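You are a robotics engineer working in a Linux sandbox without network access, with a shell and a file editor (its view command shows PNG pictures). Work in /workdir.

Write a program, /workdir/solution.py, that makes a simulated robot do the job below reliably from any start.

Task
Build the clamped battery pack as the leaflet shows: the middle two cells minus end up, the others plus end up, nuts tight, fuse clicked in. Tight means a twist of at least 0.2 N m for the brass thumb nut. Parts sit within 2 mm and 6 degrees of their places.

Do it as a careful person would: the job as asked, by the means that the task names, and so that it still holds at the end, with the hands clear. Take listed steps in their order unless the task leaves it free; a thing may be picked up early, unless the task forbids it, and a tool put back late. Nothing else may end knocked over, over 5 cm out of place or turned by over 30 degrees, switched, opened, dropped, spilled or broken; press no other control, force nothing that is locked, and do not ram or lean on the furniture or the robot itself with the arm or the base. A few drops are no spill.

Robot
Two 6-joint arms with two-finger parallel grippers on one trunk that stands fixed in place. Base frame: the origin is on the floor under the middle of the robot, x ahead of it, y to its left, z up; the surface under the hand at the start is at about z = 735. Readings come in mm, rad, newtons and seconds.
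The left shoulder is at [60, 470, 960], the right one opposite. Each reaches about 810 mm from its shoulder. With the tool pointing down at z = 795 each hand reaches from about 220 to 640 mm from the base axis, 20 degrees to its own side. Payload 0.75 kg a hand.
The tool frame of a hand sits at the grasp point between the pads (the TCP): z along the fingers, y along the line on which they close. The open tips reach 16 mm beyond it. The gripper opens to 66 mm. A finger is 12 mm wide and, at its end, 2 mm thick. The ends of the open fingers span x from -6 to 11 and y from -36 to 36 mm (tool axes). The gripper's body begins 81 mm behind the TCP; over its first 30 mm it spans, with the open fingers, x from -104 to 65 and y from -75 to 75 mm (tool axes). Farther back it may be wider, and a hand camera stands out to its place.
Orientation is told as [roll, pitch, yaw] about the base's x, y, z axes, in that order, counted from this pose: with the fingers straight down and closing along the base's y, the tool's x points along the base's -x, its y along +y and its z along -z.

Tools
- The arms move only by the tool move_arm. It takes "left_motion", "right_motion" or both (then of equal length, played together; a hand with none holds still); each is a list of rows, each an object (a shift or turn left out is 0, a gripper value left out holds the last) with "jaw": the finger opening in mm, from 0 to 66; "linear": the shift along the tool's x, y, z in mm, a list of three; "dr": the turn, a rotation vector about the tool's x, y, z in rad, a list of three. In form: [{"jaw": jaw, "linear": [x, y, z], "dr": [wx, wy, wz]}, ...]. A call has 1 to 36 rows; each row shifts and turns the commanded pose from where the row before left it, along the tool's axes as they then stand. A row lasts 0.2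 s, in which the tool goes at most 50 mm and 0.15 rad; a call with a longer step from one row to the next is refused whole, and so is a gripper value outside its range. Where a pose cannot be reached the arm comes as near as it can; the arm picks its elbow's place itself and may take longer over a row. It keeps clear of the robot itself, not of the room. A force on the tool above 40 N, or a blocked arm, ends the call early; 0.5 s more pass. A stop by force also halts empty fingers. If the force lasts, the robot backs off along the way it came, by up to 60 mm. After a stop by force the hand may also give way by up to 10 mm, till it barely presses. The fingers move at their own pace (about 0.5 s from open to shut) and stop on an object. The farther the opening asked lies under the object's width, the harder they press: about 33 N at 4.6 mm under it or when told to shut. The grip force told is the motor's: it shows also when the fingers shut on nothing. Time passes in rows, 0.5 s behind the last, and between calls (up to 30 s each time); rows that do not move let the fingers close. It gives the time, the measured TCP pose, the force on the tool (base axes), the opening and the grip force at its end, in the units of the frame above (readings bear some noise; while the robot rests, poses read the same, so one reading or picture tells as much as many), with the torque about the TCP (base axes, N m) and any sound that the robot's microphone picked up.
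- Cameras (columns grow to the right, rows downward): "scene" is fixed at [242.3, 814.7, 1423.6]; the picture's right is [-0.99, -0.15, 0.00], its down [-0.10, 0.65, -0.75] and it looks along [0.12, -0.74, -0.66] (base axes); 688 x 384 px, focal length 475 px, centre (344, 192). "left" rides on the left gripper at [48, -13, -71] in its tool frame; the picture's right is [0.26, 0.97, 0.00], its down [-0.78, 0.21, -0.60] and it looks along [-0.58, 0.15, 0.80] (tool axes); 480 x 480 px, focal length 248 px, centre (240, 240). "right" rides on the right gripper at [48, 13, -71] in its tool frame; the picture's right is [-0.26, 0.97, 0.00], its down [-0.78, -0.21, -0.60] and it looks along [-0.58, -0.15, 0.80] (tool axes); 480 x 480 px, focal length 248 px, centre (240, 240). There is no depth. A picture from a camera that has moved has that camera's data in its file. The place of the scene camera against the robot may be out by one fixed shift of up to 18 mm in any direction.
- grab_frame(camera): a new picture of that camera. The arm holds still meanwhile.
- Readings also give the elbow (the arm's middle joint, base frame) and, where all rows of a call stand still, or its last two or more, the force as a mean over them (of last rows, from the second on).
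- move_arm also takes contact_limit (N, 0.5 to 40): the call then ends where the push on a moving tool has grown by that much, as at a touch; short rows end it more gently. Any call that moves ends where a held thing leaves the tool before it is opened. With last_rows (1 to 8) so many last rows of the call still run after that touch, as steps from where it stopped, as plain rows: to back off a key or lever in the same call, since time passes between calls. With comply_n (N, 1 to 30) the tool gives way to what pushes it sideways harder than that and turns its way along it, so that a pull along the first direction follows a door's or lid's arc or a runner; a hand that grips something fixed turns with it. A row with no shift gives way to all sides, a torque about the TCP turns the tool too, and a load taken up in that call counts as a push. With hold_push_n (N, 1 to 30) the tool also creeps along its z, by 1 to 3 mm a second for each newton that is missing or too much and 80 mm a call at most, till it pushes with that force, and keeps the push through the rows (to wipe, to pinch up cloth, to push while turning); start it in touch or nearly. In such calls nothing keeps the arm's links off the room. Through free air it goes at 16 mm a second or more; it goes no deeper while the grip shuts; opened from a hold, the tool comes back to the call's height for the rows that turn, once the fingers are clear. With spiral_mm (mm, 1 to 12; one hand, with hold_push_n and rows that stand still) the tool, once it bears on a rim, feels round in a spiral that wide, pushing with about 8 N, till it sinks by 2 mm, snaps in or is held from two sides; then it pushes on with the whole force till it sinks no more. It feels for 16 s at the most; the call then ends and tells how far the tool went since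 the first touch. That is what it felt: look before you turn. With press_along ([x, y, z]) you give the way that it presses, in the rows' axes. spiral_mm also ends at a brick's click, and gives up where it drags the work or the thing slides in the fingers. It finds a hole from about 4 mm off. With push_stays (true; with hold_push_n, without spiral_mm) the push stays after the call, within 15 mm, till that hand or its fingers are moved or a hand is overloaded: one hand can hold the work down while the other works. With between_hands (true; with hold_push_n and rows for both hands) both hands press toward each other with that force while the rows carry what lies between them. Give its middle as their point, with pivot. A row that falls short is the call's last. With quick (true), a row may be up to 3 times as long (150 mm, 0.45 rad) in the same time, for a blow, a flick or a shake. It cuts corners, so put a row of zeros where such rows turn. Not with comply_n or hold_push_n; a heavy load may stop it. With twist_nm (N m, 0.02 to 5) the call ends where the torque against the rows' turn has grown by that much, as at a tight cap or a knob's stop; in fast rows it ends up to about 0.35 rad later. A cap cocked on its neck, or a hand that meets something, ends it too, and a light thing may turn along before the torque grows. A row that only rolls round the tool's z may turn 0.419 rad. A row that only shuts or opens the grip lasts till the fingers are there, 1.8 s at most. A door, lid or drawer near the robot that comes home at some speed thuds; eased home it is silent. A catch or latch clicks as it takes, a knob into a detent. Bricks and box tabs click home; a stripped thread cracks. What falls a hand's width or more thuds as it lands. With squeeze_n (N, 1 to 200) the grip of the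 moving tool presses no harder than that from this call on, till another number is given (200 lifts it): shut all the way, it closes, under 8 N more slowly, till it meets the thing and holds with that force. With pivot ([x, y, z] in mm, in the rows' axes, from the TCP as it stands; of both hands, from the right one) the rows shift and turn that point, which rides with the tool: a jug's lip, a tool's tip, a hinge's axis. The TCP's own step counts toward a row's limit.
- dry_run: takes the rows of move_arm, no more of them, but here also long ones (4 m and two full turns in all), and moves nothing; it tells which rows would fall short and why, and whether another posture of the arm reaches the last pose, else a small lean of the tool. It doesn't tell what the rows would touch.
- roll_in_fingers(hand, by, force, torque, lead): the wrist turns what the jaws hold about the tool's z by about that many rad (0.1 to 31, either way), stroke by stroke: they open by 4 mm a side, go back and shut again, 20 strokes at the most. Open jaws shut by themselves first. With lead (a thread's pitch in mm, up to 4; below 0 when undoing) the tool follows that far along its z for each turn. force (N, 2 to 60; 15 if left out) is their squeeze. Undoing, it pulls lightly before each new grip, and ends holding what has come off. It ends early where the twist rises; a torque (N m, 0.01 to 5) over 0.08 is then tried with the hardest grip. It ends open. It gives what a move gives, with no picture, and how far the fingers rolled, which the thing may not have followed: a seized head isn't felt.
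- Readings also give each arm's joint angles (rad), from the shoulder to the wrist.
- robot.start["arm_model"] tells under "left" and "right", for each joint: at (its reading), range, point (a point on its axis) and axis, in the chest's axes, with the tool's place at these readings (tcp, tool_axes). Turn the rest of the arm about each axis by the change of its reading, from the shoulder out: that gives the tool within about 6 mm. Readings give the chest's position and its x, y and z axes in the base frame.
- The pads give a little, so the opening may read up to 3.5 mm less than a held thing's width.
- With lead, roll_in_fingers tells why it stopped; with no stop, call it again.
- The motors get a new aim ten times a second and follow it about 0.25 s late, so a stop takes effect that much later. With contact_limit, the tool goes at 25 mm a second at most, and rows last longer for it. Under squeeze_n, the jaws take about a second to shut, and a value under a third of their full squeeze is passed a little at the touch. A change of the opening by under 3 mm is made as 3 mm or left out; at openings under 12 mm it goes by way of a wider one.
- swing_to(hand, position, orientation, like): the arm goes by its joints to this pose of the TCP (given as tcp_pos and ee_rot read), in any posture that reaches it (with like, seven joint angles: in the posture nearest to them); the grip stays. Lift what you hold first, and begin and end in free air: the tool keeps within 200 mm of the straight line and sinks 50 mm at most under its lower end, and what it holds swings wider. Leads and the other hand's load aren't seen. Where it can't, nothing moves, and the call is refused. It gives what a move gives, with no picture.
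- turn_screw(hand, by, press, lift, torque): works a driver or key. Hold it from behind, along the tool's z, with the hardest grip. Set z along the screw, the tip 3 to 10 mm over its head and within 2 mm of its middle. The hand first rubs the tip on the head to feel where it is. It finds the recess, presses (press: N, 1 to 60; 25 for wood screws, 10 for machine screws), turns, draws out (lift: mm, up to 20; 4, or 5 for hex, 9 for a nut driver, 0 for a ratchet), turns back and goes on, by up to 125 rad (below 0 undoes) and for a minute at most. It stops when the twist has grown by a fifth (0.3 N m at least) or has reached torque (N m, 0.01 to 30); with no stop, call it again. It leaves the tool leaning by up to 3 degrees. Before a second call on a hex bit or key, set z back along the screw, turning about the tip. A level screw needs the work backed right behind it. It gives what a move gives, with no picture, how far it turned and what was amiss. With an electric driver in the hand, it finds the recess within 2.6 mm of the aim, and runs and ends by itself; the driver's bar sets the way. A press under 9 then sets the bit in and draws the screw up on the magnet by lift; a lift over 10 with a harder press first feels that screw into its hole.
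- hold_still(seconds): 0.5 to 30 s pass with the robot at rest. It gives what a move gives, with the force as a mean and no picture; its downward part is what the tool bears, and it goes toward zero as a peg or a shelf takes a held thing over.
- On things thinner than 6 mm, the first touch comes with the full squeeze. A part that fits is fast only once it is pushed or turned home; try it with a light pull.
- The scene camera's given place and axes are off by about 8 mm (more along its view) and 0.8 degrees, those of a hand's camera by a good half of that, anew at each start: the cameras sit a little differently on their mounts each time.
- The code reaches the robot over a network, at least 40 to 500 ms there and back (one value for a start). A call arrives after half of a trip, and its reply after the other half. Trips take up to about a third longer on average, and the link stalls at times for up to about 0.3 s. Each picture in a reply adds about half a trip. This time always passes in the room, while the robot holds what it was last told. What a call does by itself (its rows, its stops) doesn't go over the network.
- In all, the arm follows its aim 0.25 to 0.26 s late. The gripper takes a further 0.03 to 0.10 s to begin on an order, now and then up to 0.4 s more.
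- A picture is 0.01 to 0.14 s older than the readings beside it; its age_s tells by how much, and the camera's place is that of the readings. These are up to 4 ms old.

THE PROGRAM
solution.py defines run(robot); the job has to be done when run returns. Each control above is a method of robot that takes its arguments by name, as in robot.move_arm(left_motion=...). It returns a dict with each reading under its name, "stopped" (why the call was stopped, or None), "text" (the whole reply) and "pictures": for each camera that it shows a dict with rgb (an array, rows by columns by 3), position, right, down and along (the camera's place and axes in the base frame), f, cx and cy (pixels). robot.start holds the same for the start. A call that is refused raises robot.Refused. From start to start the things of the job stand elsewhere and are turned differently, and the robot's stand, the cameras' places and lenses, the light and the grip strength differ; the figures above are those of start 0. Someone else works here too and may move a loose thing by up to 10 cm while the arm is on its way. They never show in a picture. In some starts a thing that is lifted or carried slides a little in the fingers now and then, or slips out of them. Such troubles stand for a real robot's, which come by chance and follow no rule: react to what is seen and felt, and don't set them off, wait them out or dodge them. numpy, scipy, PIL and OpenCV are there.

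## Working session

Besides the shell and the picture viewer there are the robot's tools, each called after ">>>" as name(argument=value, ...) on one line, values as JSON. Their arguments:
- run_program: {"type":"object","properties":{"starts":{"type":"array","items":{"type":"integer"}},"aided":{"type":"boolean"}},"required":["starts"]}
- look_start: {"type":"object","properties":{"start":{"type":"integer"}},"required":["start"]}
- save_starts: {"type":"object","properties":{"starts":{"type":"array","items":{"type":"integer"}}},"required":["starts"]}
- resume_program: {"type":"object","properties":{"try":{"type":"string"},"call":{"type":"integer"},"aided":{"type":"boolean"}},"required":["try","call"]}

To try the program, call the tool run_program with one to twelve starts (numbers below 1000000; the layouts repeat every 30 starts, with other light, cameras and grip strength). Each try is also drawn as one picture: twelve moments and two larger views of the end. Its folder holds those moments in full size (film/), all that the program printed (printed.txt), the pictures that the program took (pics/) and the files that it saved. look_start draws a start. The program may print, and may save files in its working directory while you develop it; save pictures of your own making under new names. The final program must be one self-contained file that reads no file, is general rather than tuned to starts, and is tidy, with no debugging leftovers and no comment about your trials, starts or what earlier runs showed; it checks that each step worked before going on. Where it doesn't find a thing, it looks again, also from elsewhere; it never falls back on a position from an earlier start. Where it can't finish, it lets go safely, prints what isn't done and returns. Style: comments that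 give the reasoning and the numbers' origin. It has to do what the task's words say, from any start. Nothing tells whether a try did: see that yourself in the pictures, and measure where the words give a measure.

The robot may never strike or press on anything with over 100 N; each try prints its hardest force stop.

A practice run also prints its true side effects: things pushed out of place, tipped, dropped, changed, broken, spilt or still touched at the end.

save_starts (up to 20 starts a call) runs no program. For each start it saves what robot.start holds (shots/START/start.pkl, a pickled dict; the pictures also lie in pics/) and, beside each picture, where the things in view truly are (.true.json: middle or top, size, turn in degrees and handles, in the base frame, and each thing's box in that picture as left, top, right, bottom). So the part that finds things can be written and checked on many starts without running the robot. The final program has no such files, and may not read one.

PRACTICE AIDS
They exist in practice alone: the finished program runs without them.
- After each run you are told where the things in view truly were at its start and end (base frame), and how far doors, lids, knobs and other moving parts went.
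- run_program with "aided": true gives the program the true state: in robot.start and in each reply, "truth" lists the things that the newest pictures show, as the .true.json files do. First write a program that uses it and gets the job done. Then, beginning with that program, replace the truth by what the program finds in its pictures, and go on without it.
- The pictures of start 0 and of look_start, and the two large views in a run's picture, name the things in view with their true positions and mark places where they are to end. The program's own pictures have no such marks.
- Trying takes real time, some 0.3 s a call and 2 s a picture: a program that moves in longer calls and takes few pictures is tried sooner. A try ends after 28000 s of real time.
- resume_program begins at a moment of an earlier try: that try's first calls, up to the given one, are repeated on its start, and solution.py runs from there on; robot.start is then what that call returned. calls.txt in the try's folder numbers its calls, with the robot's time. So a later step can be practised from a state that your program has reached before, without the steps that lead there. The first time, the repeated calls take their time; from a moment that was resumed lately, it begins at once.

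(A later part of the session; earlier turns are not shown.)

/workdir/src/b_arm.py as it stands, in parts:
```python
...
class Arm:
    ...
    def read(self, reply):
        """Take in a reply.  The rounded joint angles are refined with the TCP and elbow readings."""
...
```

>>> run_program(starts=[67,73,79,56,59,66,47,57,60,32,33,34], aided=true)

```text
start 67: the program ran to its end; ended at 2798 s after 1106 calls; force stops 0; side effects: none; picture: runs/038_start67/film.png
truly, at the start (base frame, mm): pack base middle [331.0, 158.0, 786.0], turned -177.0 degrees; narrow copper plate middle [315.0, 514.0, 749.0], turned -102.0 degrees; wide copper plate middle [305.0, 465.0, 749.0], turned -102.0 degrees; wide copper plate middle [291.0, 399.0, 749.0], turned -102.0 degrees; narrow copper plate middle [280.0, 346.0, 749.0], turned -102.0 degrees; lower cell frame middle [409.0, 381.0, 741.0], turned 106.0 degrees; pack cell middle [294.0, 41.0, 771.0], turned -62.0 degrees; pack cell middle [351.0, 24.0, 771.0], turned -62.0 degrees; pack cell middle [333.0, -33.0, 771.0], turned -62.0 degrees; pack cell middle [331.0, 61.0, 771.0], turned -62.0 degrees; pack cell middle [314.0, 4.0, 771.0], turned -62.0 degrees; pack cell middle [370.0, -13.0, 771.0], turned -62.0 degrees; spacer sleeve middle [429.0, 247.0, 758.0], turned 100.0 degrees; spacer sleeve middle [527.0, 139.0, 758.0], turned 87.0 degrees; upper cell frame middle [520.0, 412.0, 740.0], turned -68.0 degrees; terminal plate middle [519.0, 236.0, 744.0], turned -141.0 degrees
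truly, at the end (base frame, mm): pack base middle [319.0, 178.0, 786.0], turned -89.0 degrees; narrow copper plate middle [319.0, 513.0, 749.0], turned -101.0 degrees; wide copper plate middle [319.0, 166.0, 747.0], turned -90.0 degrees; wide copper plate middle [325.0, 304.0, 737.0], turned -92.0 degrees; narrow copper plate middle [319.0, 202.0, 747.0], turned -89.0 degrees; lower cell frame middle [319.0, 177.0, 755.0], turned 90.0 degrees; pack cell middle [367.0, 245.0, 744.0], turned -159.0 degrees; pack cell middle [331.0, 154.0, 781.0], turned -123.0 degrees; pack cell middle [395.0, 139.0, 744.0], turned 109.0 degrees; pack cell middle [307.0, 177.0, 781.0], turned -101.0 degrees; pack cell middle [307.0, 153.0, 781.0], turned -11.0 degrees; pack cell middle [307.0, 201.0, 781.0], turned -101.0 degrees; spacer sleeve middle [320.0, 128.0, 784.0], turned 55.0 degrees; spacer sleeve middle [318.0, 228.0, 784.0], turned -149.0 degrees; upper cell frame middle [451.0, 136.0, 749.0], turned 39.0 degrees; terminal plate middle [520.0, 237.0, 745.0], turned -140.0 degrees
62  SEARCH cell
141  RECOVER the wide plate has slipped out of the fingers
Trouble: the wide plate has slipped out of the fingers.
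161  NOT SEATED wide plate into the base
491  RECOVER the left arm stopped in row 15 (left hand): the held thing left the tool; the commanded po
Trouble: the left arm stopped in row 15 (left hand): the held thing left the tool; the commanded pose is now the measured one.
511  NOT SEATED wide plate into the upper frame
593  RECOVER the wide plate has slipped out of the fingers
Trouble: the wide plate has slipped out of the fingers.
Trouble: the pack is nowhere to be seen.
Trouble: the pack is nowhere to be seen.
Trouble: the pack is nowhere to be seen.
850  RECOVER the pack is nowhere to be seen
Trouble: the pack is nowhere to be seen.
Trouble: the pack is nowhere to be seen.
Trouble: the pack is nowhere to be seen.
Trouble: the pack is nowhere to be seen.
1106 FAIL 12 Trouble('the pack is nowhere to be seen')
wall 2474 calls 1106 cpu 140 299

start 73: the program ran to its end; ended at 1807 s after 974 calls; force stops 0; side effects: none; picture: runs/038_start73/film.png
truly, at the start (base frame, mm): pack base middle [278.0, -37.0, 786.0], turned 96.0 degrees; narrow copper plate middle [347.0, 435.0, 749.0], turned -102.0 degrees; wide copper plate middle [337.0, 386.0, 749.0], turned -102.0 degrees; wide copper plate middle [323.0, 320.0, 749.0], turned -102.0 degrees; narrow copper plate middle [312.0, 267.0, 749.0], turned -102.0 degrees; lower cell frame middle [323.0, 134.0, 741.0], turned 161.0 degrees; pack cell middle [365.0, -10.0, 771.0], turned -80.0 degrees; pack cell middle [414.0, -44.0, 771.0], turned -80.0 degrees; pack cell middle [380.0, -92.0, 771.0], turned -80.0 degrees; pack cell middle [407.0, -2.0, 771.0], turned -80.0 degrees; pack cell middle [373.0, -51.0, 771.0], turned -80.0 degrees; pack cell middle [422.0, -85.0, 771.0],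 turned -80.0 degrees; spacer sleeve middle [610.0, 367.0, 758.0], turned 153.0 degrees; spacer sleeve middle [430.0, 125.0, 758.0], turned 33.0 degrees; upper cell frame middle [467.0, 408.0, 740.0], turned -94.0 degrees; terminal plate middle [524.0, 184.0, 744.0], turned 51.0 degrees
truly, at the end (base frame, mm): pack base middle [290.0, -29.0, 786.0], turned 105.0 degrees; lower cell frame middle [290.0, -30.0, 755.0], turned 106.0 degrees; pack cell middle [308.0, -50.0, 781.0], turned -60.0 degrees; spacer sleeve middle [303.0, -77.0, 784.0], turned 2.0 degrees; terminal plate middle [289.0, -29.0, 827.0], turned 105.0 degrees; yellow fuse middle [534.0, 0.0, 739.0], turned -60.0 degrees; leaflet middle [782.0, 140.0, 868.0], turned -89.0 degrees; cell block middle [394.0, -47.0, 746.0], turned -79.0 degrees; blue shipping box inner wall middle [301.0, -455.0, 736.0], turned to -0.0 degrees (shut 90.0, open 0.0); blue shipping box wall top middle [328.0, -455.0, 736.0], turned to -0.0 degrees (shut 90.0, open 0.0); fuse stand middle [505.0, -105.0, 742.0], turned -90.0 degrees; blue shipping box front wall middle [356.0, -455.0, 736.0], turned to -0.0 degrees (shut 90.0, open 0.0); blue shipping box right front ear middle [354.0, -571.0, 736.0], turned to -0.0 degrees (shut 90.0, open 0.0); blue shipping box middle [441.0, -455.0, 736.0], turned -90.0 degrees; blue shipping box left front ear middle [354.0, -339.0, 736.0], turned to -0.0 degrees (shut 90.0, open 0.0); blue shipping box right side middle [441.0, -571.0, 736.0], turned to 0.0 degrees (shut 90.0, open 0.0)
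truly, parts that move: blue shipping box inner wall turns from 90 (shut) to 0 (open) degrees: -0 at the start, -0 to -0 on the way, -0 at the end; blue shipping box wall top turns from 90 (shut) to 0 (open) degrees: -0 at the start, -0 to -0 on the way, -0 at the end; blue shipping box front wall turns from 90 (shut) to 0 (open) degrees: -0 at the start, -0 to -0 on the way, -0 at the end; blue shipping box right front ear turns from 90 (shut) to 0 (open) degrees: -0 at the start, -0 to -0 on the way, -0 at the end; blue shipping box left front ear turns from 90 (shut) to 0 (open) degrees: -0 at the start, -0 to -0 on the way, -0 at the end; blue shipping box right side turns from 90 (shut) to 0 (open) degrees: 0 at the start, 0 to 0 on the way, 0 at the end
490  NOT SEATED narrow plate into the upper frame
809  RECOVER the fingers have missed the nut
Trouble: the fingers have missed the nut.
884  RECOVER no hand can take the fuse
Trouble: no hand can take the fuse.
891  SEARCH fuse
899  RECOVER no hand can take the fuse
Trouble: no hand can take the fuse.
906  SEARCH fuse
914  RECOVER no hand can take the fuse
Trouble: no hand can take the fuse.
921  SEARCH fuse
929  RECOVER no hand can take the fuse
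Trouble: no hand can take the fuse.
936  SEARCH fuse
944  RECOVER no hand can take the fuse
Trouble: no hand can take the fuse.
951  SEARCH fuse
959  RECOVER no hand can take the fuse
Trouble: no hand can take the fuse.
966  SEARCH fuse
974 FAIL 18 Trouble('the fuse could not be built in')
wall 2607 calls 974 cpu 140 282

start 79: the program ran to its end; ended at 1491 s after 848 calls; force stops 0; side effects: pk fuse is still touched; picture: runs/038_start79/film.png
truly, at the start (base frame, mm): pack base middle [481.0, -109.0, 786.0], turned 86.0 degrees; narrow copper plate middle [331.0, 284.0, 749.0], turned -87.0 degrees; wide copper plate middle [333.0, 234.0, 749.0], turned -87.0 degrees; wide copper plate middle [336.0, 166.0, 749.0], turned -87.0 degrees; narrow copper plate middle [339.0, 112.0, 749.0], turned -87.0 degrees; lower cell frame middle [356.0, -8.0, 741.0], turned 49.0 degrees; pack cell middle [326.0, -163.0, 771.0], turned -97.0 degrees; pack cell middle [363.0, -209.0, 771.0], turned -97.0 degrees; pack cell middle [316.0, -246.0, 771.0], turned -97.0 degrees; pack cell middle [368.0, -168.0, 771.0], turned -97.0 degrees; pack cell middle [321.0, -204.0, 771.0], turned -97.0 degrees; pack cell middle [358.0, -251.0, 771.0], turned -97.0 degrees; spacer sleeve middle [551.0, 186.0, 758.0], turned -53.0 degrees; spacer sleeve middle [420.0, -100.0, 758.0], turned 21.0 degrees; upper cell frame middle [449.0, 255.0, 740.0], turned -126.0 degrees; terminal plate middle [599.0, 51.0, 744.0], turned -3.0 degrees
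truly, at the end (base frame, mm): pack base middle [327.0, -3.0, 786.0], turned -114.0 degrees; wide copper plate middle [323.0, -14.0, 747.0], turned 66.0 degrees; wide copper plate middle [333.0, 8.0, 816.0], turned 67.0 degrees; narrow copper plate middle [318.0, -26.0, 816.0], turned -114.0 degrees; lower cell frame middle [327.0, -3.0, 755.0], turned 67.0 degrees; pack cell middle [326.0, 24.0, 781.0], turned -102.0 degrees; pack cell middle [307.0, -20.0, 781.0], turned -90.0 degrees; pack cell middle [339.0, -8.0, 781.0], turned -115.0 degrees; pack cell middle [316.0, 2.0, 781.0], turned -121.0 degrees; pack cell middle [348.0, 15.0, 781.0], turned -9.0 degrees; pack cell middle [329.0, -30.0, 781.0], turned -146.0 degrees; spacer sleeve middle [348.0, 43.0, 784.0], turned 40.0 degrees; spacer sleeve middle [308.0, -48.0, 784.0], turned 41.0 degrees; upper cell frame middle [328.0, -3.0, 811.0], turned -114.0 degrees; terminal plate middle [328.0, -2.0, 827.0], turned -114.0 degrees; brass thumb nut middle [347.0, 43.0, 833.0], turned 132.0 degrees
89  RECOVER the right arm stopped in row 6 (right hand): the held thing left the tool; the commanded p
Trouble: the right arm stopped in row 6 (right hand): the held thing left the tool; the commanded pose is now the measured one.
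89  SEARCH base
848 FAIL 18 TypeError("'NoneType' object is not subscriptable")
wall 2306 calls 848 cpu 138 282

start 56: the program ran to its end; ended at 1361 s after 690 calls; force stops 0; side effects: none; picture: runs/038_start56/film.png
truly, at the start (base frame, mm): pack base middle [372.0, 0.0, 786.0], turned 142.0 degrees; narrow copper plate middle [372.0, 300.0, 749.0], turned -98.0 degrees; wide copper plate middle [365.0, 251.0, 749.0], turned -98.0 degrees; wide copper plate middle [355.0, 184.0, 749.0], turned -98.0 degrees; narrow copper plate middle [347.0, 130.0, 749.0], turned -98.0 degrees; lower cell frame middle [615.0, 175.0, 741.0], turned -72.0 degrees; pack cell middle [322.0, -100.0, 771.0], turned -91.0 degrees; pack cell middle [363.0, -143.0, 771.0], turned -91.0 degrees; pack cell middle [321.0, -184.0, 771.0], turned -91.0 degrees; pack cell middle [364.0, -101.0, 771.0], turned -91.0 degrees; pack cell middle [321.0, -142.0, 771.0], turned -91.0 degrees; pack cell middle [363.0, -185.0, 771.0], turned -91.0 degrees; spacer sleeve middle [599.0, -97.0, 758.0], turned -2.0 degrees; spacer sleeve middle [263.0, -22.0, 758.0], turned 170.0 degrees; upper cell frame middle [516.0, 193.0, 740.0], turned -80.0 degrees; terminal plate middle [587.0, 21.0, 744.0], turned -85.0 degrees
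truly, at the end (base frame, mm): pack base middle [295.0, -1.0, 786.0], turned -91.0 degrees; wide copper plate middle [296.0, 10.0, 816.0], turned -92.0 degrees; narrow copper plate middle [347.0, 130.0, 749.0], turned -98.0 degrees; lower cell frame middle [295.0, -2.0, 755.0], turned -91.0 degrees; pack cell middle [306.0, -27.0, 781.0], turned -127.0 degrees; pack cell middle [308.0, 22.0, 781.0], turned -160.0 degrees; pack cell middle [307.0, -2.0, 781.0], turned -49.0 degrees; pack cell middle [283.0, -25.0, 781.0], turned -73.0 degrees; pack cell middle [284.0, 23.0, 781.0], turned -72.0 degrees; spacer sleeve middle [294.0, -52.0, 784.0], turned 43.0 degrees; spacer sleeve middle [296.0, 49.0, 784.0], turned 75.0 degrees; upper cell frame middle [295.0, -2.0, 811.0], turned -92.0 degrees; terminal plate middle [587.0, 21.0, 744.0], turned -85.0 degrees; brass thumb nut middle [422.0, -151.0, 742.0], turned -106.0 degrees; yellow fuse middle [540.0, -148.0, 756.0], turned -93.0 degrees; cell block middle [342.0, -143.0, 746.0], turned -91.0 degrees
62  SEARCH cell
177  NOT SEATED narrow plate into the base
491  NOT SEATED sleeve
544  RECOVER the left arm stopped in row 10 (left hand): the held thing left the tool; the commanded po
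Trouble: the left arm stopped in row 10 (left hand): the held thing left the tool; the commanded pose is now the measured one.
552  SEARCH upper frame
564  SEARCH upper frame
631  RECOVER the pack is not where it was
Trouble: the pack is not where it was.
684  RECOVER the pack is not where it was
Trouble: the pack is not where it was.
690 FAIL 12 IndexError('list index out of range')
wall 1676 calls 690 cpu 133 299

start 59: the program ran to its end; ended at 1584 s after 891 calls; force stops 0; side effects: pk fuse is still touched; picture: runs/038_start59/film.png
truly, at the start (base frame, mm): pack base middle [380.0, 92.0, 786.0], turned -180.0 degrees; narrow copper plate middle [316.0, 353.0, 749.0], turned -96.0 degrees; wide copper plate middle [310.0, 303.0, 749.0], turned -96.0 degrees; wide copper plate middle [303.0, 235.0, 749.0], turned -96.0 degrees; narrow copper plate middle [297.0, 182.0, 749.0], turned -96.0 degrees; lower cell frame middle [412.0, 290.0, 741.0], turned 62.0 degrees; pack cell middle [319.0, -85.0, 771.0], turned -78.0 degrees; pack cell middle [369.0, -117.0, 771.0], turned -78.0 degrees; pack cell middle [337.0, -167.0, 771.0], turned -78.0 degrees; pack cell middle [360.0, -76.0, 771.0], turned -78.0 degrees; pack cell middle [328.0, -126.0, 771.0], turned -78.0 degrees; pack cell middle [378.0, -158.0, 771.0], turned -78.0 degrees; spacer sleeve middle [492.0, 79.0, 758.0], turned -1.0 degrees; spacer sleeve middle [477.0, 17.0, 758.0], turned 69.0 degrees; upper cell frame middle [580.0, 194.0, 740.0], turned -69.0 degrees; terminal plate middle [587.0, 49.0, 744.0], turned -31.0 degrees
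truly, at the end (base frame, mm): pack base middle [291.0, 40.0, 786.0], turned -96.0 degrees; lower cell frame middle [290.0, 39.0, 755.0], turned 84.0 degrees; upper cell frame middle [290.0, 39.0, 811.0], turned -96.0 degrees; terminal plate middle [291.0, 39.0, 827.0], turned -96.0 degrees; brass thumb nut middle [296.0, 90.0, 833.0], turned 117.0 degrees; brass thumb nut middle [285.0, -10.0, 833.0], turned -9.0 degrees; yellow fuse middle [472.0, -92.0, 743.0], turned -158.0 degrees; cell block middle [349.0, -121.0, 746.0], turned -78.0 degrees; lens spray middle [365.0, 490.0, 779.0], turned -90.0 degrees; swab tube middle [365.0, 425.0, 773.0], turned -90.0 degrees; colour filter middle [297.0, 460.0, 751.0], turned -90.0 degrees; dust blower middle [365.0, 560.0, 779.0], turned -90.0 degrees; grease pot middle [297.0, 530.0, 753.0], turned -90.0 degrees; copper penlight middle [535.0, -340.0, 745.0], turned -87.0 degrees; colour filter middle [297.0, 600.0, 751.0], turned -90.0 degrees; plate rest middle [306.0, 263.0, 741.0], turned -6.0 degrees
62  SEARCH cell
82  SEARCH fuse
891 FAIL 18 TypeError("'NoneType' object is not subscriptable")
wall 2118 calls 891 cpu 135 304

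start 66: the program ran to its end; ended at 1443 s after 831 calls; force stops 0; side effects: none; picture: runs/038_start66/film.png
truly, at the start (base frame, mm): pack base middle [332.0, 85.0, 786.0], turned 20.0 degrees; narrow copper plate middle [336.0, 442.0, 749.0], turned -99.0 degrees; wide copper plate middle [329.0, 392.0, 749.0], turned -99.0 degrees; wide copper plate middle [318.0, 325.0, 749.0], turned -99.0 degrees; narrow copper plate middle [310.0, 272.0, 749.0], turned -99.0 degrees; lower cell frame middle [501.0, 167.0, 741.0], turned 90.0 degrees; pack cell middle [328.0, -15.0, 771.0], turned -95.0 degrees; pack cell middle [366.0, -61.0, 771.0], turned -95.0 degrees; pack cell middle [320.0, -99.0, 771.0], turned -95.0 degrees; pack cell middle [370.0, -19.0, 771.0], turned -95.0 degrees; pack cell middle [324.0, -57.0, 771.0], turned -95.0 degrees; pack cell middle [362.0, -103.0, 771.0], turned -95.0 degrees; spacer sleeve middle [450.0, 275.0, 758.0], turned 145.0 degrees; spacer sleeve middle [619.0, 297.0, 758.0], turned -125.0 degrees; upper cell frame middle [419.0, 374.0, 740.0], turned -89.0 degrees; terminal plate middle [574.0, 195.0, 744.0], turned -91.0 degrees
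truly, at the end (base frame, mm): pack base middle [297.0, 91.0, 786.0], turned -90.0 degrees; lower cell frame middle [297.0, 91.0, 755.0], turned 90.0 degrees; pack cell middle [285.0, 115.0, 781.0], turned -115.0 degrees; spacer sleeve middle [297.0, 141.0, 784.0], turned -98.0 degrees; upper cell frame middle [297.0, 91.0, 811.0], turned -90.0 degrees; terminal plate middle [297.0, 91.0, 827.0], turned -90.0 degrees; brass thumb nut middle [296.0, 41.0, 833.0], turned 89.0 degrees; brass thumb nut middle [297.0, 141.0, 833.0], turned -90.0 degrees; yellow fuse middle [297.0, 91.0, 843.0], turned -92.0 degrees; swab tube middle [365.0, 525.0, 773.0], turned -90.0 degrees; blue shipping box inner wall middle [301.0, -455.0, 736.0], turned to -0.0 degrees (shut 90.0, open 0.0); blue shipping box wall top middle [328.0, -455.0, 736.0], turned to -0.0 degrees (shut 90.0, open 0.0); lens spray middle [365.0, 590.0, 779.0], turned -90.0 degrees; blue shipping box front wall middle [356.0, -455.0, 736.0], turned to -0.0 degrees (shut 90.0, open 0.0); colour filter middle [297.0, 560.0, 751.0], turned -90.0 degrees; blue shipping box right front ear middle [354.0, -570.0, 736.0], turned to -0.0 degrees (shut 90.0, open 0.0)
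truly, parts that move: blue shipping box inner wall turns from 90 (shut) to 0 (open) degrees: -0 at the start, -0 to -0 on the way, -0 at the end; blue shipping box wall top turns from 90 (shut) to 0 (open) degrees: -0 at the start, -0 to -0 on the way, -0 at the end; blue shipping box front wall turns from 90 (shut) to 0 (open) degrees: -0 at the start, -0 to -0 on the way, -0 at the end; blue shipping box right front ear turns from 90 (shut) to 0 (open) degrees: -0 at the start, -0 to -0 on the way, -0 at the end
wall 2259 calls 831 cpu 116 285

start 47: the program ran to its end; ended at 3167 s after 1073 calls; force stops 0; side effects: pk cell3 on the floor; picture: runs/038_start47/film.png
truly, at the start (base frame, mm): pack base middle [445.0, 100.0, 786.0], turned -90.0 degrees; narrow copper plate middle [302.0, 332.0, 749.0], turned -94.0 degrees; wide copper plate middle [298.0, 282.0, 749.0], turned -94.0 degrees; wide copper plate middle [293.0, 214.0, 749.0], turned -94.0 degrees; narrow copper plate middle [289.0, 160.0, 749.0], turned -94.0 degrees; lower cell frame middle [411.0, 343.0, 741.0], turned -98.0 degrees; pack cell middle [327.0, 30.0, 771.0], turned -101.0 degrees; pack cell middle [360.0, -19.0, 771.0], turned -101.0 degrees; pack cell middle [311.0, -53.0, 771.0], turned -101.0 degrees; pack cell middle [368.0, 22.0, 771.0], turned -101.0 degrees; pack cell middle [319.0, -11.0, 771.0], turned -101.0 degrees; pack cell middle [352.0, -60.0, 771.0], turned -101.0 degrees; spacer sleeve middle [314.0, 105.0, 758.0], turned -3.0 degrees; spacer sleeve middle [368.0, 180.0, 758.0], turned 156.0 degrees; upper cell frame middle [536.0, 290.0, 740.0], turned -64.0 degrees; terminal plate middle [554.0, 136.0, 744.0], turned 100.0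 degrees
truly, at the end (base frame, mm): pack base middle [433.0, 91.0, 786.0], turned 114.0 degrees; narrow copper plate middle [302.0, 332.0, 749.0], turned -94.0 degrees; wide copper plate middle [298.0, 282.0, 749.0], turned -94.0 degrees; wide copper plate middle [428.0, 102.0, 747.0], turned -66.0 degrees; narrow copper plate middle [442.0, 69.0, 747.0], turned 113.0 degrees; lower cell frame middle [434.0, 90.0, 755.0], turned -67.0 degrees; pack cell middle [327.0, 30.0, 771.0], turned -101.0 degrees; pack cell middle [360.0, -19.0, 771.0], turned -101.0 degrees; pack cell middle [445.0, 94.0, 781.0], turned -121.0 degrees; pack cell middle [319.0, -12.0, 771.0], turned -101.0 degrees; spacer sleeve middle [314.0, 105.0, 758.0], turned -3.0 degrees; spacer sleeve middle [368.0, 180.0, 758.0], turned 156.0 degrees; upper cell frame middle [536.0, 290.0, 740.0], turned -64.0 degrees; terminal plate middle [554.0, 136.0, 744.0], turned 100.0 degrees; brass thumb nut middle [631.0, 74.0, 742.0], turned -122.0 degrees; brass thumb nut middle [508.0, -62.0, 742.0], turned 119.0 degrees
276  RECOVER the left arm stopped in row 8 (left hand): the held thing left the tool; the commanded pos
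Trouble: the left arm stopped in row 8 (left hand): the held thing left the tool; the commanded pose is now the measured one.
283  SEARCH cell
348  RECOVER a cell is nowhere to be seen
Trouble: a cell is nowhere to be seen.
355  SEARCH cell
420  RECOVER a cell is nowhere to be seen
Trouble: a cell is nowhere to be seen.
427  SEARCH cell
492  RECOVER a cell is nowhere to be seen
Trouble: a cell is nowhere to be seen.
498  SEARCH cell
564  RECOVER a cell is nowhere to be seen
Trouble: a cell is nowhere to be seen.
571  SEARCH cell
635  RECOVER a cell is nowhere to be seen
Trouble: a cell is nowhere to be seen.
642  SEARCH cell
707  RECOVER a cell is nowhere to be seen
Trouble: a cell is nowhere to be seen.
713  SEARCH cell
779  RECOVER a cell is nowhere to be seen
Trouble: a cell is nowhere to be seen.
786  SEARCH cell
851  RECOVER a cell is nowhere to be seen
Trouble: a cell is nowhere to be seen.
858  SEARCH cell
923  RECOVER a cell is nowhere to be seen
Trouble: a cell is nowhere to be seen.
929  SEARCH cell
995  RECOVER a cell is nowhere to be seen
Trouble: a cell is nowhere to be seen.
1002  SEARCH cell
1066  RECOVER a cell is nowhere to be seen
Trouble: a cell is nowhere to be seen.
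1073 FAIL 4 Trouble('the cell could not be built in')
wall 2580 calls 1073 cpu 197 285

start 57: the program ran to its end; ended at 1847 s after 1037 calls; force stops 0; side effects: none; picture: runs/038_start57/film.png
truly, at the start (base frame, mm): pack base middle [438.0, 42.0, 786.0], turned 53.0 degrees; narrow copper plate middle [302.0, 312.0, 749.0], turned -80.0 degrees; wide copper plate middle [310.0, 263.0, 749.0], turned -80.0 degrees; wide copper plate middle [322.0, 196.0, 749.0], turned -80.0 degrees; narrow copper plate middle [331.0, 143.0, 749.0], turned -80.0 degrees; lower cell frame middle [294.0, -30.0, 741.0], turned 111.0 degrees; pack cell middle [330.0, -170.0, 771.0], turned -89.0 degrees; pack cell middle [373.0, -212.0, 771.0], turned -89.0 degrees; pack cell middle [332.0, -254.0, 771.0], turned -89.0 degrees; pack cell middle [372.0, -170.0, 771.0], turned -89.0 degrees; pack cell middle [331.0, -212.0, 771.0], turned -89.0 degrees; pack cell middle [374.0, -254.0, 771.0], turned -89.0 degrees; spacer sleeve middle [383.0, -98.0, 758.0], turned -153.0 degrees; spacer sleeve middle [541.0, -197.0, 758.0], turned 126.0 degrees; upper cell frame middle [538.0, 241.0, 740.0], turned -95.0 degrees; terminal plate middle [581.0, -9.0, 744.0], turned -16.0 degrees
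truly, at the end (base frame, mm): pack base middle [390.0, 21.0, 786.0], turned -95.0 degrees; lower cell frame middle [390.0, 21.0, 755.0], turned -95.0 degrees; pack cell middle [377.0, -2.0, 781.0], turned -67.0 degrees; spacer sleeve middle [386.0, -28.0, 784.0], turned 168.0 degrees; upper cell frame middle [390.0, 21.0, 811.0], turned -95.0 degrees; terminal plate middle [390.0, 21.0, 827.0], turned -95.0 degrees; brass thumb nut middle [394.0, 71.0, 833.0], turned 13.0 degrees; brass thumb nut middle [385.0, -28.0, 833.0], turned -51.0 degrees; yellow fuse middle [390.0, 20.0, 843.0], turned -95.0 degrees; lens spray middle [365.0, 440.0, 779.0], turned -90.0 degrees; dust blower middle [365.0, 510.0, 779.0], turned -90.0 degrees; grease pot middle [297.0, 480.0, 753.0], turned -90.0 degrees; swab tube middle [365.0, 375.0, 773.0], turned -90.0 degrees; colour filter middle [297.0, 410.0, 751.0], turned -90.0 degrees; dusting brush middle [365.0, 580.0, 771.0], turned -90.0 degrees; colour filter middle [297.0, 550.0, 751.0], turned -90.0 degrees
495  NOT SEATED wide plate into the upper frame
553  NOT SEATED narrow plate into the upper frame
622  NOT SEATED wide plate into the upper frame
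wall 2492 calls 1037 cpu 121 283

start 60: the program ran to its end; ended at 1708 s after 957 calls; force stops 0; side effects: pk fuse is still touched; picture: runs/038_start60/film.png
truly, at the start (base frame, mm): pack base middle [447.0, 146.0, 786.0], turned -80.0 degrees; narrow copper plate middle [309.0, 413.0, 749.0], turned -99.0 degrees; wide copper plate middle [301.0, 363.0, 749.0], turned -99.0 degrees; wide copper plate middle [291.0, 296.0, 749.0], turned -99.0 degrees; narrow copper plate middle [283.0, 243.0, 749.0], turned -99.0 degrees; lower cell frame middle [411.0, 349.0, 741.0], turned -101.0 degrees; pack cell middle [296.0, -1.0, 767.0], turned -105.0 degrees; pack cell middle [362.0, -98.0, 771.0], turned -83.0 degrees; pack cell middle [325.0, -144.0, 771.0], turned -83.0 degrees; pack cell middle [357.0, -56.0, 771.0], turned -83.0 degrees; pack cell middle [320.0, -103.0, 771.0], turned -83.0 degrees; pack cell middle [367.0, -139.0, 771.0], turned -83.0 degrees; spacer sleeve middle [464.0, -44.0, 758.0], turned 15.0 degrees; spacer sleeve middle [595.0, 41.0, 758.0], turned -118.0 degrees; upper cell frame middle [534.0, 332.0, 740.0], turned -77.0 degrees; terminal plate middle [567.0, 121.0, 744.0], turned 172.0 degrees
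truly, at the end (base frame, mm): pack base middle [314.0, 88.0, 786.0], turned -90.0 degrees; lower cell frame middle [314.0, 88.0, 755.0], turned -90.0 degrees; pack cell middle [303.0, 112.0, 781.0], turned -86.0 degrees; spacer sleeve middle [314.0, 138.0, 784.0], turned -38.0 degrees; upper cell frame middle [314.0, 87.0, 811.0], turned -90.0 degrees; terminal plate middle [314.0, 88.0, 827.0], turned -91.0 degrees; brass thumb nut middle [314.0, 138.0, 833.0], turned 74.0 degrees; yellow fuse middle [439.0, -108.0, 740.0], turned -89.0 degrees; fuse stand middle [505.0, -155.0, 742.0], turned -90.0 degrees; cell block middle [341.0, -100.0, 746.0], turned -83.0 degrees; swab tube middle [365.0, 475.0, 773.0], turned -90.0 degrees; lens spray middle [365.0, 540.0, 779.0], turned -90.0 degrees; colour filter middle [297.0, 510.0, 751.0], turned -90.0 degrees; grease pot middle [297.0, 580.0, 753.0], turned -90.0 degrees; dust blower middle [365.0, 610.0, 779.0], turned -90.0 degrees; blue shipping box left side middle [441.0, -389.0, 736.0], turned to 0.0 degrees (shut 90.0, open 0.0)
truly, parts that move: blue shipping box left side turns from 90 (shut) to 0 (open) degrees: 0 at the start, 0 to 0 on the way, 0 at the end
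62  SEARCH cell
141  NOT SEATED narrow plate into the base
957 FAIL 18 TypeError("'NoneType' object is not subscriptable")
wall 2352 calls 957 cpu 138 299

start 32: the program ran to its end; ended at 303 s after 127 calls; force stops 0; side effects: none; picture: runs/038_start32/film.png
truly, at the start (base frame, mm): pack base middle [535.0, -12.0, 786.0], turned -122.0 degrees; narrow copper plate middle [468.0, 331.0, 749.0], turned -94.0 degrees; wide copper plate middle [464.0, 281.0, 749.0], turned -94.0 degrees; wide copper plate middle [459.0, 213.0, 749.0], turned -94.0 degrees; narrow copper plate middle [455.0, 159.0, 749.0], turned -94.0 degrees; lower cell frame middle [379.0, 53.0, 741.0], turned -6.0 degrees; pack cell middle [356.0, -67.0, 771.0], turned -101.0 degrees; pack cell middle [390.0, -116.0, 771.0], turned -101.0 degrees; pack cell middle [340.0, -150.0, 771.0], turned -101.0 degrees; pack cell middle [397.0, -75.0, 771.0], turned -101.0 degrees; pack cell middle [348.0, -109.0, 771.0], turned -101.0 degrees; pack cell middle [382.0, -158.0, 771.0], turned -101.0 degrees; spacer sleeve middle [552.0, 133.0, 758.0], turned 100.0 degrees; spacer sleeve middle [632.0, 104.0, 758.0], turned 102.0 degrees; upper cell frame middle [538.0, 301.0, 740.0], turned -91.0 degrees; terminal plate middle [661.0, 225.0, 744.0], turned 93.0 degrees
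truly, at the end (base frame, mm): pack base middle [535.0, -12.0, 786.0], turned -122.0 degrees; narrow copper plate middle [468.0, 331.0, 749.0], turned -94.0 degrees; wide copper plate middle [464.0, 281.0, 749.0], turned -94.0 degrees; wide copper plate middle [459.0, 213.0, 749.0], turned -94.0 degrees; narrow copper plate middle [455.0, 159.0, 749.0], turned -94.0 degrees; lower cell frame middle [379.0, 53.0, 741.0], turned -6.0 degrees; pack cell middle [356.0, -67.0, 771.0], turned -101.0 degrees; pack cell middle [390.0, -116.0, 771.0], turned -101.0 degrees; pack cell middle [340.0, -150.0, 771.0], turned -101.0 degrees; pack cell middle [397.0, -75.0, 771.0], turned -101.0 degrees; pack cell middle [348.0, -109.0, 771.0], turned -101.0 degrees; pack cell middle [382.0, -158.0, 771.0], turned -101.0 degrees; upper cell frame middle [538.0, 301.0, 740.0], turned -91.0 degrees; terminal plate middle [661.0, 225.0, 744.0], turned 93.0 degrees; brass thumb nut middle [563.0, -128.0, 742.0], turned -168.0 degrees; brass thumb nut middle [659.0, -80.0, 742.0], turned 15.0 degrees
62  SEARCH cell
127 FAIL -2 Trouble('a cell is nowhere to be seen')
wall 467 calls 127 cpu 60 304

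start 33: the program ran to its end; ended at 3711 s after 1471 calls; force stops 0; side effects: none; picture: runs/038_start33/film.png
truly, at the start (base frame, mm): pack base middle [420.0, 165.0, 786.0], turned 103.0 degrees; narrow copper plate middle [320.0, 312.0, 749.0], turned -89.0 degrees; wide copper plate middle [320.0, 262.0, 749.0], turned -89.0 degrees; wide copper plate middle [321.0, 194.0, 749.0], turned -89.0 degrees; narrow copper plate middle [322.0, 140.0, 749.0], turned -89.0 degrees; lower cell frame middle [424.0, -2.0, 741.0], turned -157.0 degrees; pack cell middle [358.0, -170.0, 771.0], turned -71.0 degrees; pack cell middle [412.0, -197.0, 771.0], turned -71.0 degrees; pack cell middle [385.0, -250.0, 771.0], turned -71.0 degrees; pack cell middle [398.0, -157.0, 771.0], turned -71.0 degrees; pack cell middle [372.0, -210.0, 771.0], turned -71.0 degrees; pack cell middle [425.0, -236.0, 771.0], turned -71.0 degrees; spacer sleeve middle [556.0, -228.0, 758.0], turned -34.0 degrees; spacer sleeve middle [398.0, -102.0, 758.0], turned -152.0 degrees; upper cell frame middle [554.0, 204.0, 740.0], turned -108.0 degrees; terminal plate middle [582.0, -4.0, 744.0], turned -48.0 degrees
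truly, at the end (base frame, mm): pack base middle [306.0, -32.0, 786.0], turned 90.0 degrees; lower cell frame middle [306.0, -31.0, 755.0], turned 90.0 degrees; pack cell middle [318.0, -55.0, 782.0], turned -73.0 degrees; pack cell middle [318.0, -7.0, 781.0], turned -69.0 degrees; pack cell middle [294.0, -31.0, 781.0], turned 177.0 degrees; pack cell middle [318.0, -31.0, 781.0], turned -77.0 degrees; pack cell middle [295.0, -55.0, 781.0], turned -140.0 degrees; pack cell middle [295.0, -7.0, 781.0], turned -75.0 degrees; spacer sleeve middle [306.0, 18.0, 784.0], turned -12.0 degrees; spacer sleeve middle [306.0, -81.0, 784.0], turned -105.0 degrees; upper cell frame middle [345.0, -21.0, 790.0], turned 175.0 degrees; terminal plate middle [582.0, -4.0, 744.0], turned -48.0 degrees; yellow fuse middle [499.0, -238.0, 756.0], turned -80.0 degrees; cell block middle [392.0, -203.0, 746.0], turned -71.0 degrees; blue shipping box left front ear middle [354.0, -489.0, 736.0], turned to -0.0 degrees (shut 90.0, open 0.0); blue shipping box left side middle [441.0, -489.0, 736.0], turned to 0.0 degrees (shut 90.0, open 0.0)
truly, parts that move: blue shipping box left front ear turns from 90 (shut) to 0 (open) degrees: -0 at the start, -0 to -0 on the way, -0 at the end; blue shipping box left side turns from 90 (shut) to 0 (open) degrees: 0 at the start, 0 to 0 on the way, 0 at the end
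223  NOT SEATED wide plate into the base
510  RECOVER the left arm stopped in row 29 (left hand): the held thing left the tool; the commanded po
Trouble: the left arm stopped in row 29 (left hand): the held thing left the tool; the commanded pose is now the measured one.
528  NOT SEATED upper frame
528  SEARCH upper frame
595  RECOVER a upper frame is nowhere to be seen
Trouble: a upper frame is nowhere to be seen.
614  NOT SEATED upper frame
614  SEARCH upper frame
681  RECOVER a upper frame is nowhere to be seen
Trouble: a upper frame is nowhere to be seen.
700  NOT SEATED upper frame
700  SEARCH upper frame
769  RECOVER a upper frame is nowhere to be seen
Trouble: a upper frame is nowhere to be seen.
788  NOT SEATED upper frame
788  SEARCH upper frame
857  RECOVER a upper frame is nowhere to be seen
Trouble: a upper frame is nowhere to be seen.
876  NOT SEATED upper frame
876  SEARCH upper frame
942  RECOVER a upper frame is nowhere to be seen
Trouble: a upper frame is nowhere to be seen.
961  NOT SEATED upper frame
961  SEARCH upper frame
1028  RECOVER a upper frame is nowhere to be seen
Trouble: a upper frame is nowhere to be seen.
1047  NOT SEATED upper frame
1047  SEARCH upper frame
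1115  RECOVER a upper frame is nowhere to be seen
Trouble: a upper frame is nowhere to be seen.
1134  NOT SEATED upper frame
1134  SEARCH upper frame
1203  RECOVER a upper frame is nowhere to be seen
Trouble: a upper frame is nowhere to be seen.
1222  NOT SEATED upper frame
1222  SEARCH upper frame
1291  RECOVER a upper frame is nowhere to be seen
Trouble: a upper frame is nowhere to be seen.
1310  NOT SEATED upper frame
1310  SEARCH upper frame
1379  RECOVER a upper frame is nowhere to be seen
Trouble: a upper frame is nowhere to be seen.
1398  NOT SEATED upper frame
1398  SEARCH upper frame
1464  RECOVER a upper frame is nowhere to be seen
Trouble: a upper frame is nowhere to be seen.
1471 FAIL 11 Trouble('the upper frame could not be built in')
wall 2936 calls 1471 cpu 183 288

start 34: the program ran to its end; ended at 1407 s after 844 calls; force stops 0; side effects: none; picture: runs/038_start34/film.png
truly, at the start (base frame, mm): pack base middle [424.0, -24.0, 786.0], turned -84.0 degrees; narrow copper plate middle [319.0, 285.0, 749.0], turned -82.0 degrees; wide copper plate middle [326.0, 236.0, 749.0], turned -82.0 degrees; wide copper plate middle [336.0, 169.0, 749.0], turned -82.0 degrees; narrow copper plate middle [344.0, 115.0, 749.0], turned -82.0 degrees; lower cell frame middle [428.0, 245.0, 741.0], turned -85.0 degrees; pack cell middle [403.0, -152.0, 771.0], turned -108.0 degrees; pack cell middle [431.0, -205.0, 771.0], turned -108.0 degrees; pack cell middle [378.0, -232.0, 771.0], turned -108.0 degrees; pack cell middle [444.0, -165.0, 771.0], turned -108.0 degrees; pack cell middle [391.0, -192.0, 771.0], turned -108.0 degrees; pack cell middle [418.0, -245.0, 771.0], turned -108.0 degrees; spacer sleeve middle [547.0, -192.0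, 758.0], turned 11.0 degrees; spacer sleeve middle [293.0, -194.0, 758.0], turned -130.0 degrees; upper cell frame middle [556.0, 190.0, 740.0], turned -91.0 degrees; terminal plate middle [580.0, 40.0, 744.0], turned -116.0 degrees
truly, at the end (base frame, mm): pack base middle [306.0, -11.0, 786.0], turned -96.0 degrees; lower cell frame middle [306.0, -10.0, 755.0], turned -95.0 degrees; spacer sleeve middle [301.0, -60.0, 784.0], turned 70.0 degrees; upper cell frame middle [306.0, -11.0, 811.0], turned -95.0 degrees; terminal plate middle [307.0, -12.0, 827.0], turned -96.0 degrees; brass thumb nut middle [301.0, -61.0, 832.0], turned 175.0 degrees; brass thumb nut middle [311.0, 39.0, 833.0], turned -54.0 degrees; yellow fuse middle [307.0, -12.0, 843.0], turned -96.0 degrees; lens spray middle [365.0, 440.0, 779.0], turned -90.0 degrees; dust blower middle [365.0, 510.0, 779.0], turned -90.0 degrees; grease pot middle [297.0, 480.0, 753.0], turned -90.0 degrees; swab tube middle [365.0, 375.0, 773.0], turned -90.0 degrees; colour filter middle [297.0, 410.0, 751.0], turned -90.0 degrees; dusting brush middle [365.0, 580.0, 771.0], turned -90.0 degrees; colour filter middle [297.0, 550.0, 751.0], turned -90.0 degrees; blue shipping box left front ear middle [354.0, -489.0, 736.0], turned to -0.0 degrees (shut 90.0, open 0.0)
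truly, parts that move: blue shipping box left front ear turns from 90 (shut) to 0 (open) degrees: -0 at the start, -0 to -0 on the way, -0 at the end
wall 2189 calls 844 cpu 104 284
```

```bash
cd /workdir
tail -8 runs/038_start79/log.txt | cut -c1-150; tail -7 runs/038_start56/log.txt | cut -c1-150; for s in 67 56 33; do echo == $s; awk '/STEP 11/{f=1} f' runs/038_start$s/log.txt | head -12 | cut -c1-125 | sed 's/  */ /g'; done; grep -h "left the tool" runs/0*/log.txt | grep '!!' | sed 's/.*row \([0-9]*\).*/\1/' | sort -n | tr '\n' ' '
```

```text
                                                                                                              ~~~~~~~~^^^^^^^^^^^^^^^^^^^^^^^^^^^
  File "solution.py", line 1897, in miss
    return carry(inv(self.pack) @ (thing.pose if at is None else at), thing.shape.middle) - carry(thing.seat, thing.shape.middle)
                                                                                            ~~~~~^^^^^^^^^^^^^^^^^^^^^^^^^^^^^^^^
  File "solution.py", line 43, in carry
    return np.asarray(points, float) @ frame[:3, :3].T + frame[:3, 3]
                                       ~~~~~^^^^^^^^
TypeError: 'NoneType' object is not subscriptable
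  File "solution.py", line 2087, in advance
    thing, move, final = plan_task(self.world, self.pack, task)
                         ~~~~~~~~~^^^^^^^^^^^^^^^^^^^^^^^^^^^^^
  File "solution.py", line 1456, in plan_task
    end = Station(world, things[0], seat, rise)
                         ~~~~~~^^^
IndexError: list index out of range
== 67
 450 941 STEP 11 upper frame wall 1165 cpu 98
 450 941 pick upper frame [511.2,414.7,739.5] left cost 0.96 w 56.00 lean 0 to [311.8,179.7,806.8]
 457 956 land True 4 [-0.5,1.5,-0.4] F [-5.6,1.,3.4]
 458 958 grip 0.00 55.10
 459 958 held True uppe:0.97/0.93 [0.2,-0.,0.1,0.4,0.1,-0.1]
 460 960 picked True uppe:0.97/0.93 [1.1,0.9,0.1]
 461 960 held True uppe:0.95/0.93 [-0.,0.,-0.,0.1,0.,0.]
 461 960 vantage [-0.5,-90.,0.]
 464 966 held True uppe:0.91/0.93 [0.,-0.,-0.,0.,-0.,0.]
 464 966 pack True lowe:0.93/0.35 rods:None [0.2,-0.2,-0.1,-0.,-0.,-0.1]
 467 971 held True uppe:0.91/0.93 [-0.,0.,0.,0.,-0.,-0.]
 467 971 pack False lowe:None lowe:None [0.,0.,0.,-0.,-0.,0.]
== 56
 533 979 STEP 11 upper frame wall 1361 cpu 122
 533 979 pick upper frame [519.5,185.9,739.5] left cost 0.95 w 56.00 lean 0 to [296.7,-7.3,806.8]
 538 995 land True 1 [0.6,-0.6,0.5] F [-10.2,7.6,3.3]
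 539 996 grip 0.00 55.40
 540 996 held True uppe:0.96/0.99 [-0.7,0.1,-0.3,0.1,0.1,0.2]
 541 998 picked True uppe:0.96/0.99 [1.3,-0.5,0.6]
 542 998 held True uppe:0.88/0.99 [-0.,0.1,-0.1,0.1,-0.,-0.1]
 542 998 vantage [2.7,-90.,0.]
 544 1002 !! move_arm stopped in row 10 (left hand): the held thing left the tool; the commanded pose is now the measured o
 544 1002 RECOVER the left arm stopped in row 10 (left hand): the held thing left the tool; the commanded po
 544 1002 FORGET upper frame [451.5,51.8,842.6]
 552 1026 FINDPACK [0.2,-0.7,0.3,0.,-0.1,0.2]
== 33
 499 794 STEP 11 upper frame wall 1017 cpu 93
 499 794 pick upper frame [547.5,205.7,739.5] left cost 1.06 w 56.00 lean 0 to [299.7,-29.,805.6]
 504 810 land True 1 [1.2,0.1,0.2] F [-7.8,5.5,3.2]
 505 812 grip 0.00 55.10
 506 812 held True uppe:0.97/0.93 [0.5,0.1,0.2,-0.2,0.3,0.]
 507 813 picked True uppe:0.97/0.93 [2.,-1.4,-0.6]
 508 813 held True uppe:0.96/0.93 [-0.,0.,-0.,-0.1,-0.,-0.]
 508 813 vantage [-29.9,120.,0.]
 510 822 !! move_arm stopped in row 29 (left hand): the held thing left the tool; the commanded pose is now the measured o
 510 822 RECOVER the left arm stopped in row 29 (left hand): the held thing left the tool; the commanded po
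 510 822 FORGET upper frame [314.2,-9.4,866.5]
 516 834 FINDPACK [-1.1,-0.1,1.5,-0.,-0.1,0.2]
3 4 4 4 4 4 5 5 5 5 5 5 5 6 6 6 8 10 11 11 12 15 19 29 32 36  140    346 !! swing_to stopped (left hand): the held thing left the tool; the commanded pose is now the measured one  
```

```bash
cd /workdir && cat > slips.py <<'E'
"""all slips: shape, robot time since grip, what call"""
import glob,re
for f in sorted(glob.glob('runs/03[3-9]*/log.txt')+glob.glob('runs/0[4-9]*/log.txt')):
    L=open(f).read().splitlines(); out=[]; npick=0; last=None
    for i,l in enumerate(L):
        p=l.split()
        if len(p)<4 or not p[0].isdigit(): continue
        if p[2]=='pick': name=p[3]; npick+=1; picked=None
        if p[2]=='grip' and p[3]=='0.00': tg=int(p[1]); ng=int(p[0])
        if p[2]=='RECOVER' and ('left the tool' in l or 'slipped' in l):
            fg=[x for x in L[i:i+2]+L[i-1:i] if 'FORGET' in x]; z=re.findall(r',([\d.]+)\]',fg[0])[0] if fg else '?'
            out.append(f"{name}#{npick} +{int(p[1])-tg}s/{int(p[0])-ng}c z{z}")
        if p[2]=='held' and p[3]=='True':
            v=[float(x) for x in re.findall(r'-?[\d.]+',p[-1])]
            if abs(v[2])>3.2: out.append(f"({name}#{npick} slid {v[2]:.0f} +{int(p[1])-tg}s)")
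    print(f.split('/')[1],npick,'; '.join(out))
E
python3 slips.py | awk 'NF>2'; python3 slips.py | awk 'NF==2' | wc -l
```

```text
033_start16 14 (wide#3 slid 5 +9s); (upper#13 slid 6 +10s)
033_start17 17 (cell#8 slid 9 +2s); cell#8 +8s/5c z883.2
033_start18 13 (wide#2 slid 6 +12s); (upper#12 slid 3 +14s)
033_start19 19 (wide#6 slid -6 +23s); (wide#6 slid 10 +34s); (wide#6 slid -4 +45s); (cell#14 slid 6 +9s); (upper#18 slid 4 +7s)
034_start21 24 narrow#2 +2s/2c z779.5; (wide#4 slid -5 +17s); (upper#15 slid 5 +10s); terminal#18 +7s/5c z808.9
034_start22 22 (terminal#16 slid 4 +19s); nut#17 +3s/2c z773.5
034_start24 20 (cell#10 slid -4 +11s)
034_start25 13 upper#13 +7s/5c z822.5
037_start29 22 (cell#11 slid -4 +0s)
037_start31 26 wide#3 +2s/2c z784.; cell#11 +2s/2c z803.5
037_start36 23 cell#10 +3s/2c z805.8
037_start37 26 nut#22 +2s/2c z771.5
037_start49 32 narrow#2 +3s/2c z782.5; wide#4 +3s/2c z782.6; narrow#7 +12s/8c z745.8; (narrow#24 slid 4 +0s); (narrow#27 slid 4 +2s); (narrow#28 slid 4 +2s)
038_start33 14 (wide#3 slid -4 +26s); upper#14 +10s/5c z866.5
038_start47 6 cell#6 +8s/5c z867.5
038_start56 20 upper#16 +6s/5c z842.6
038_start67 30 (base#1 slid 6 +11s); wide#3 +12s/5c z843.1; wide#20 +8s/5c z864.8; wide#30 +14s/7c z985.5
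038_start79 23 base#2 +5s/4c z853.2
18
```

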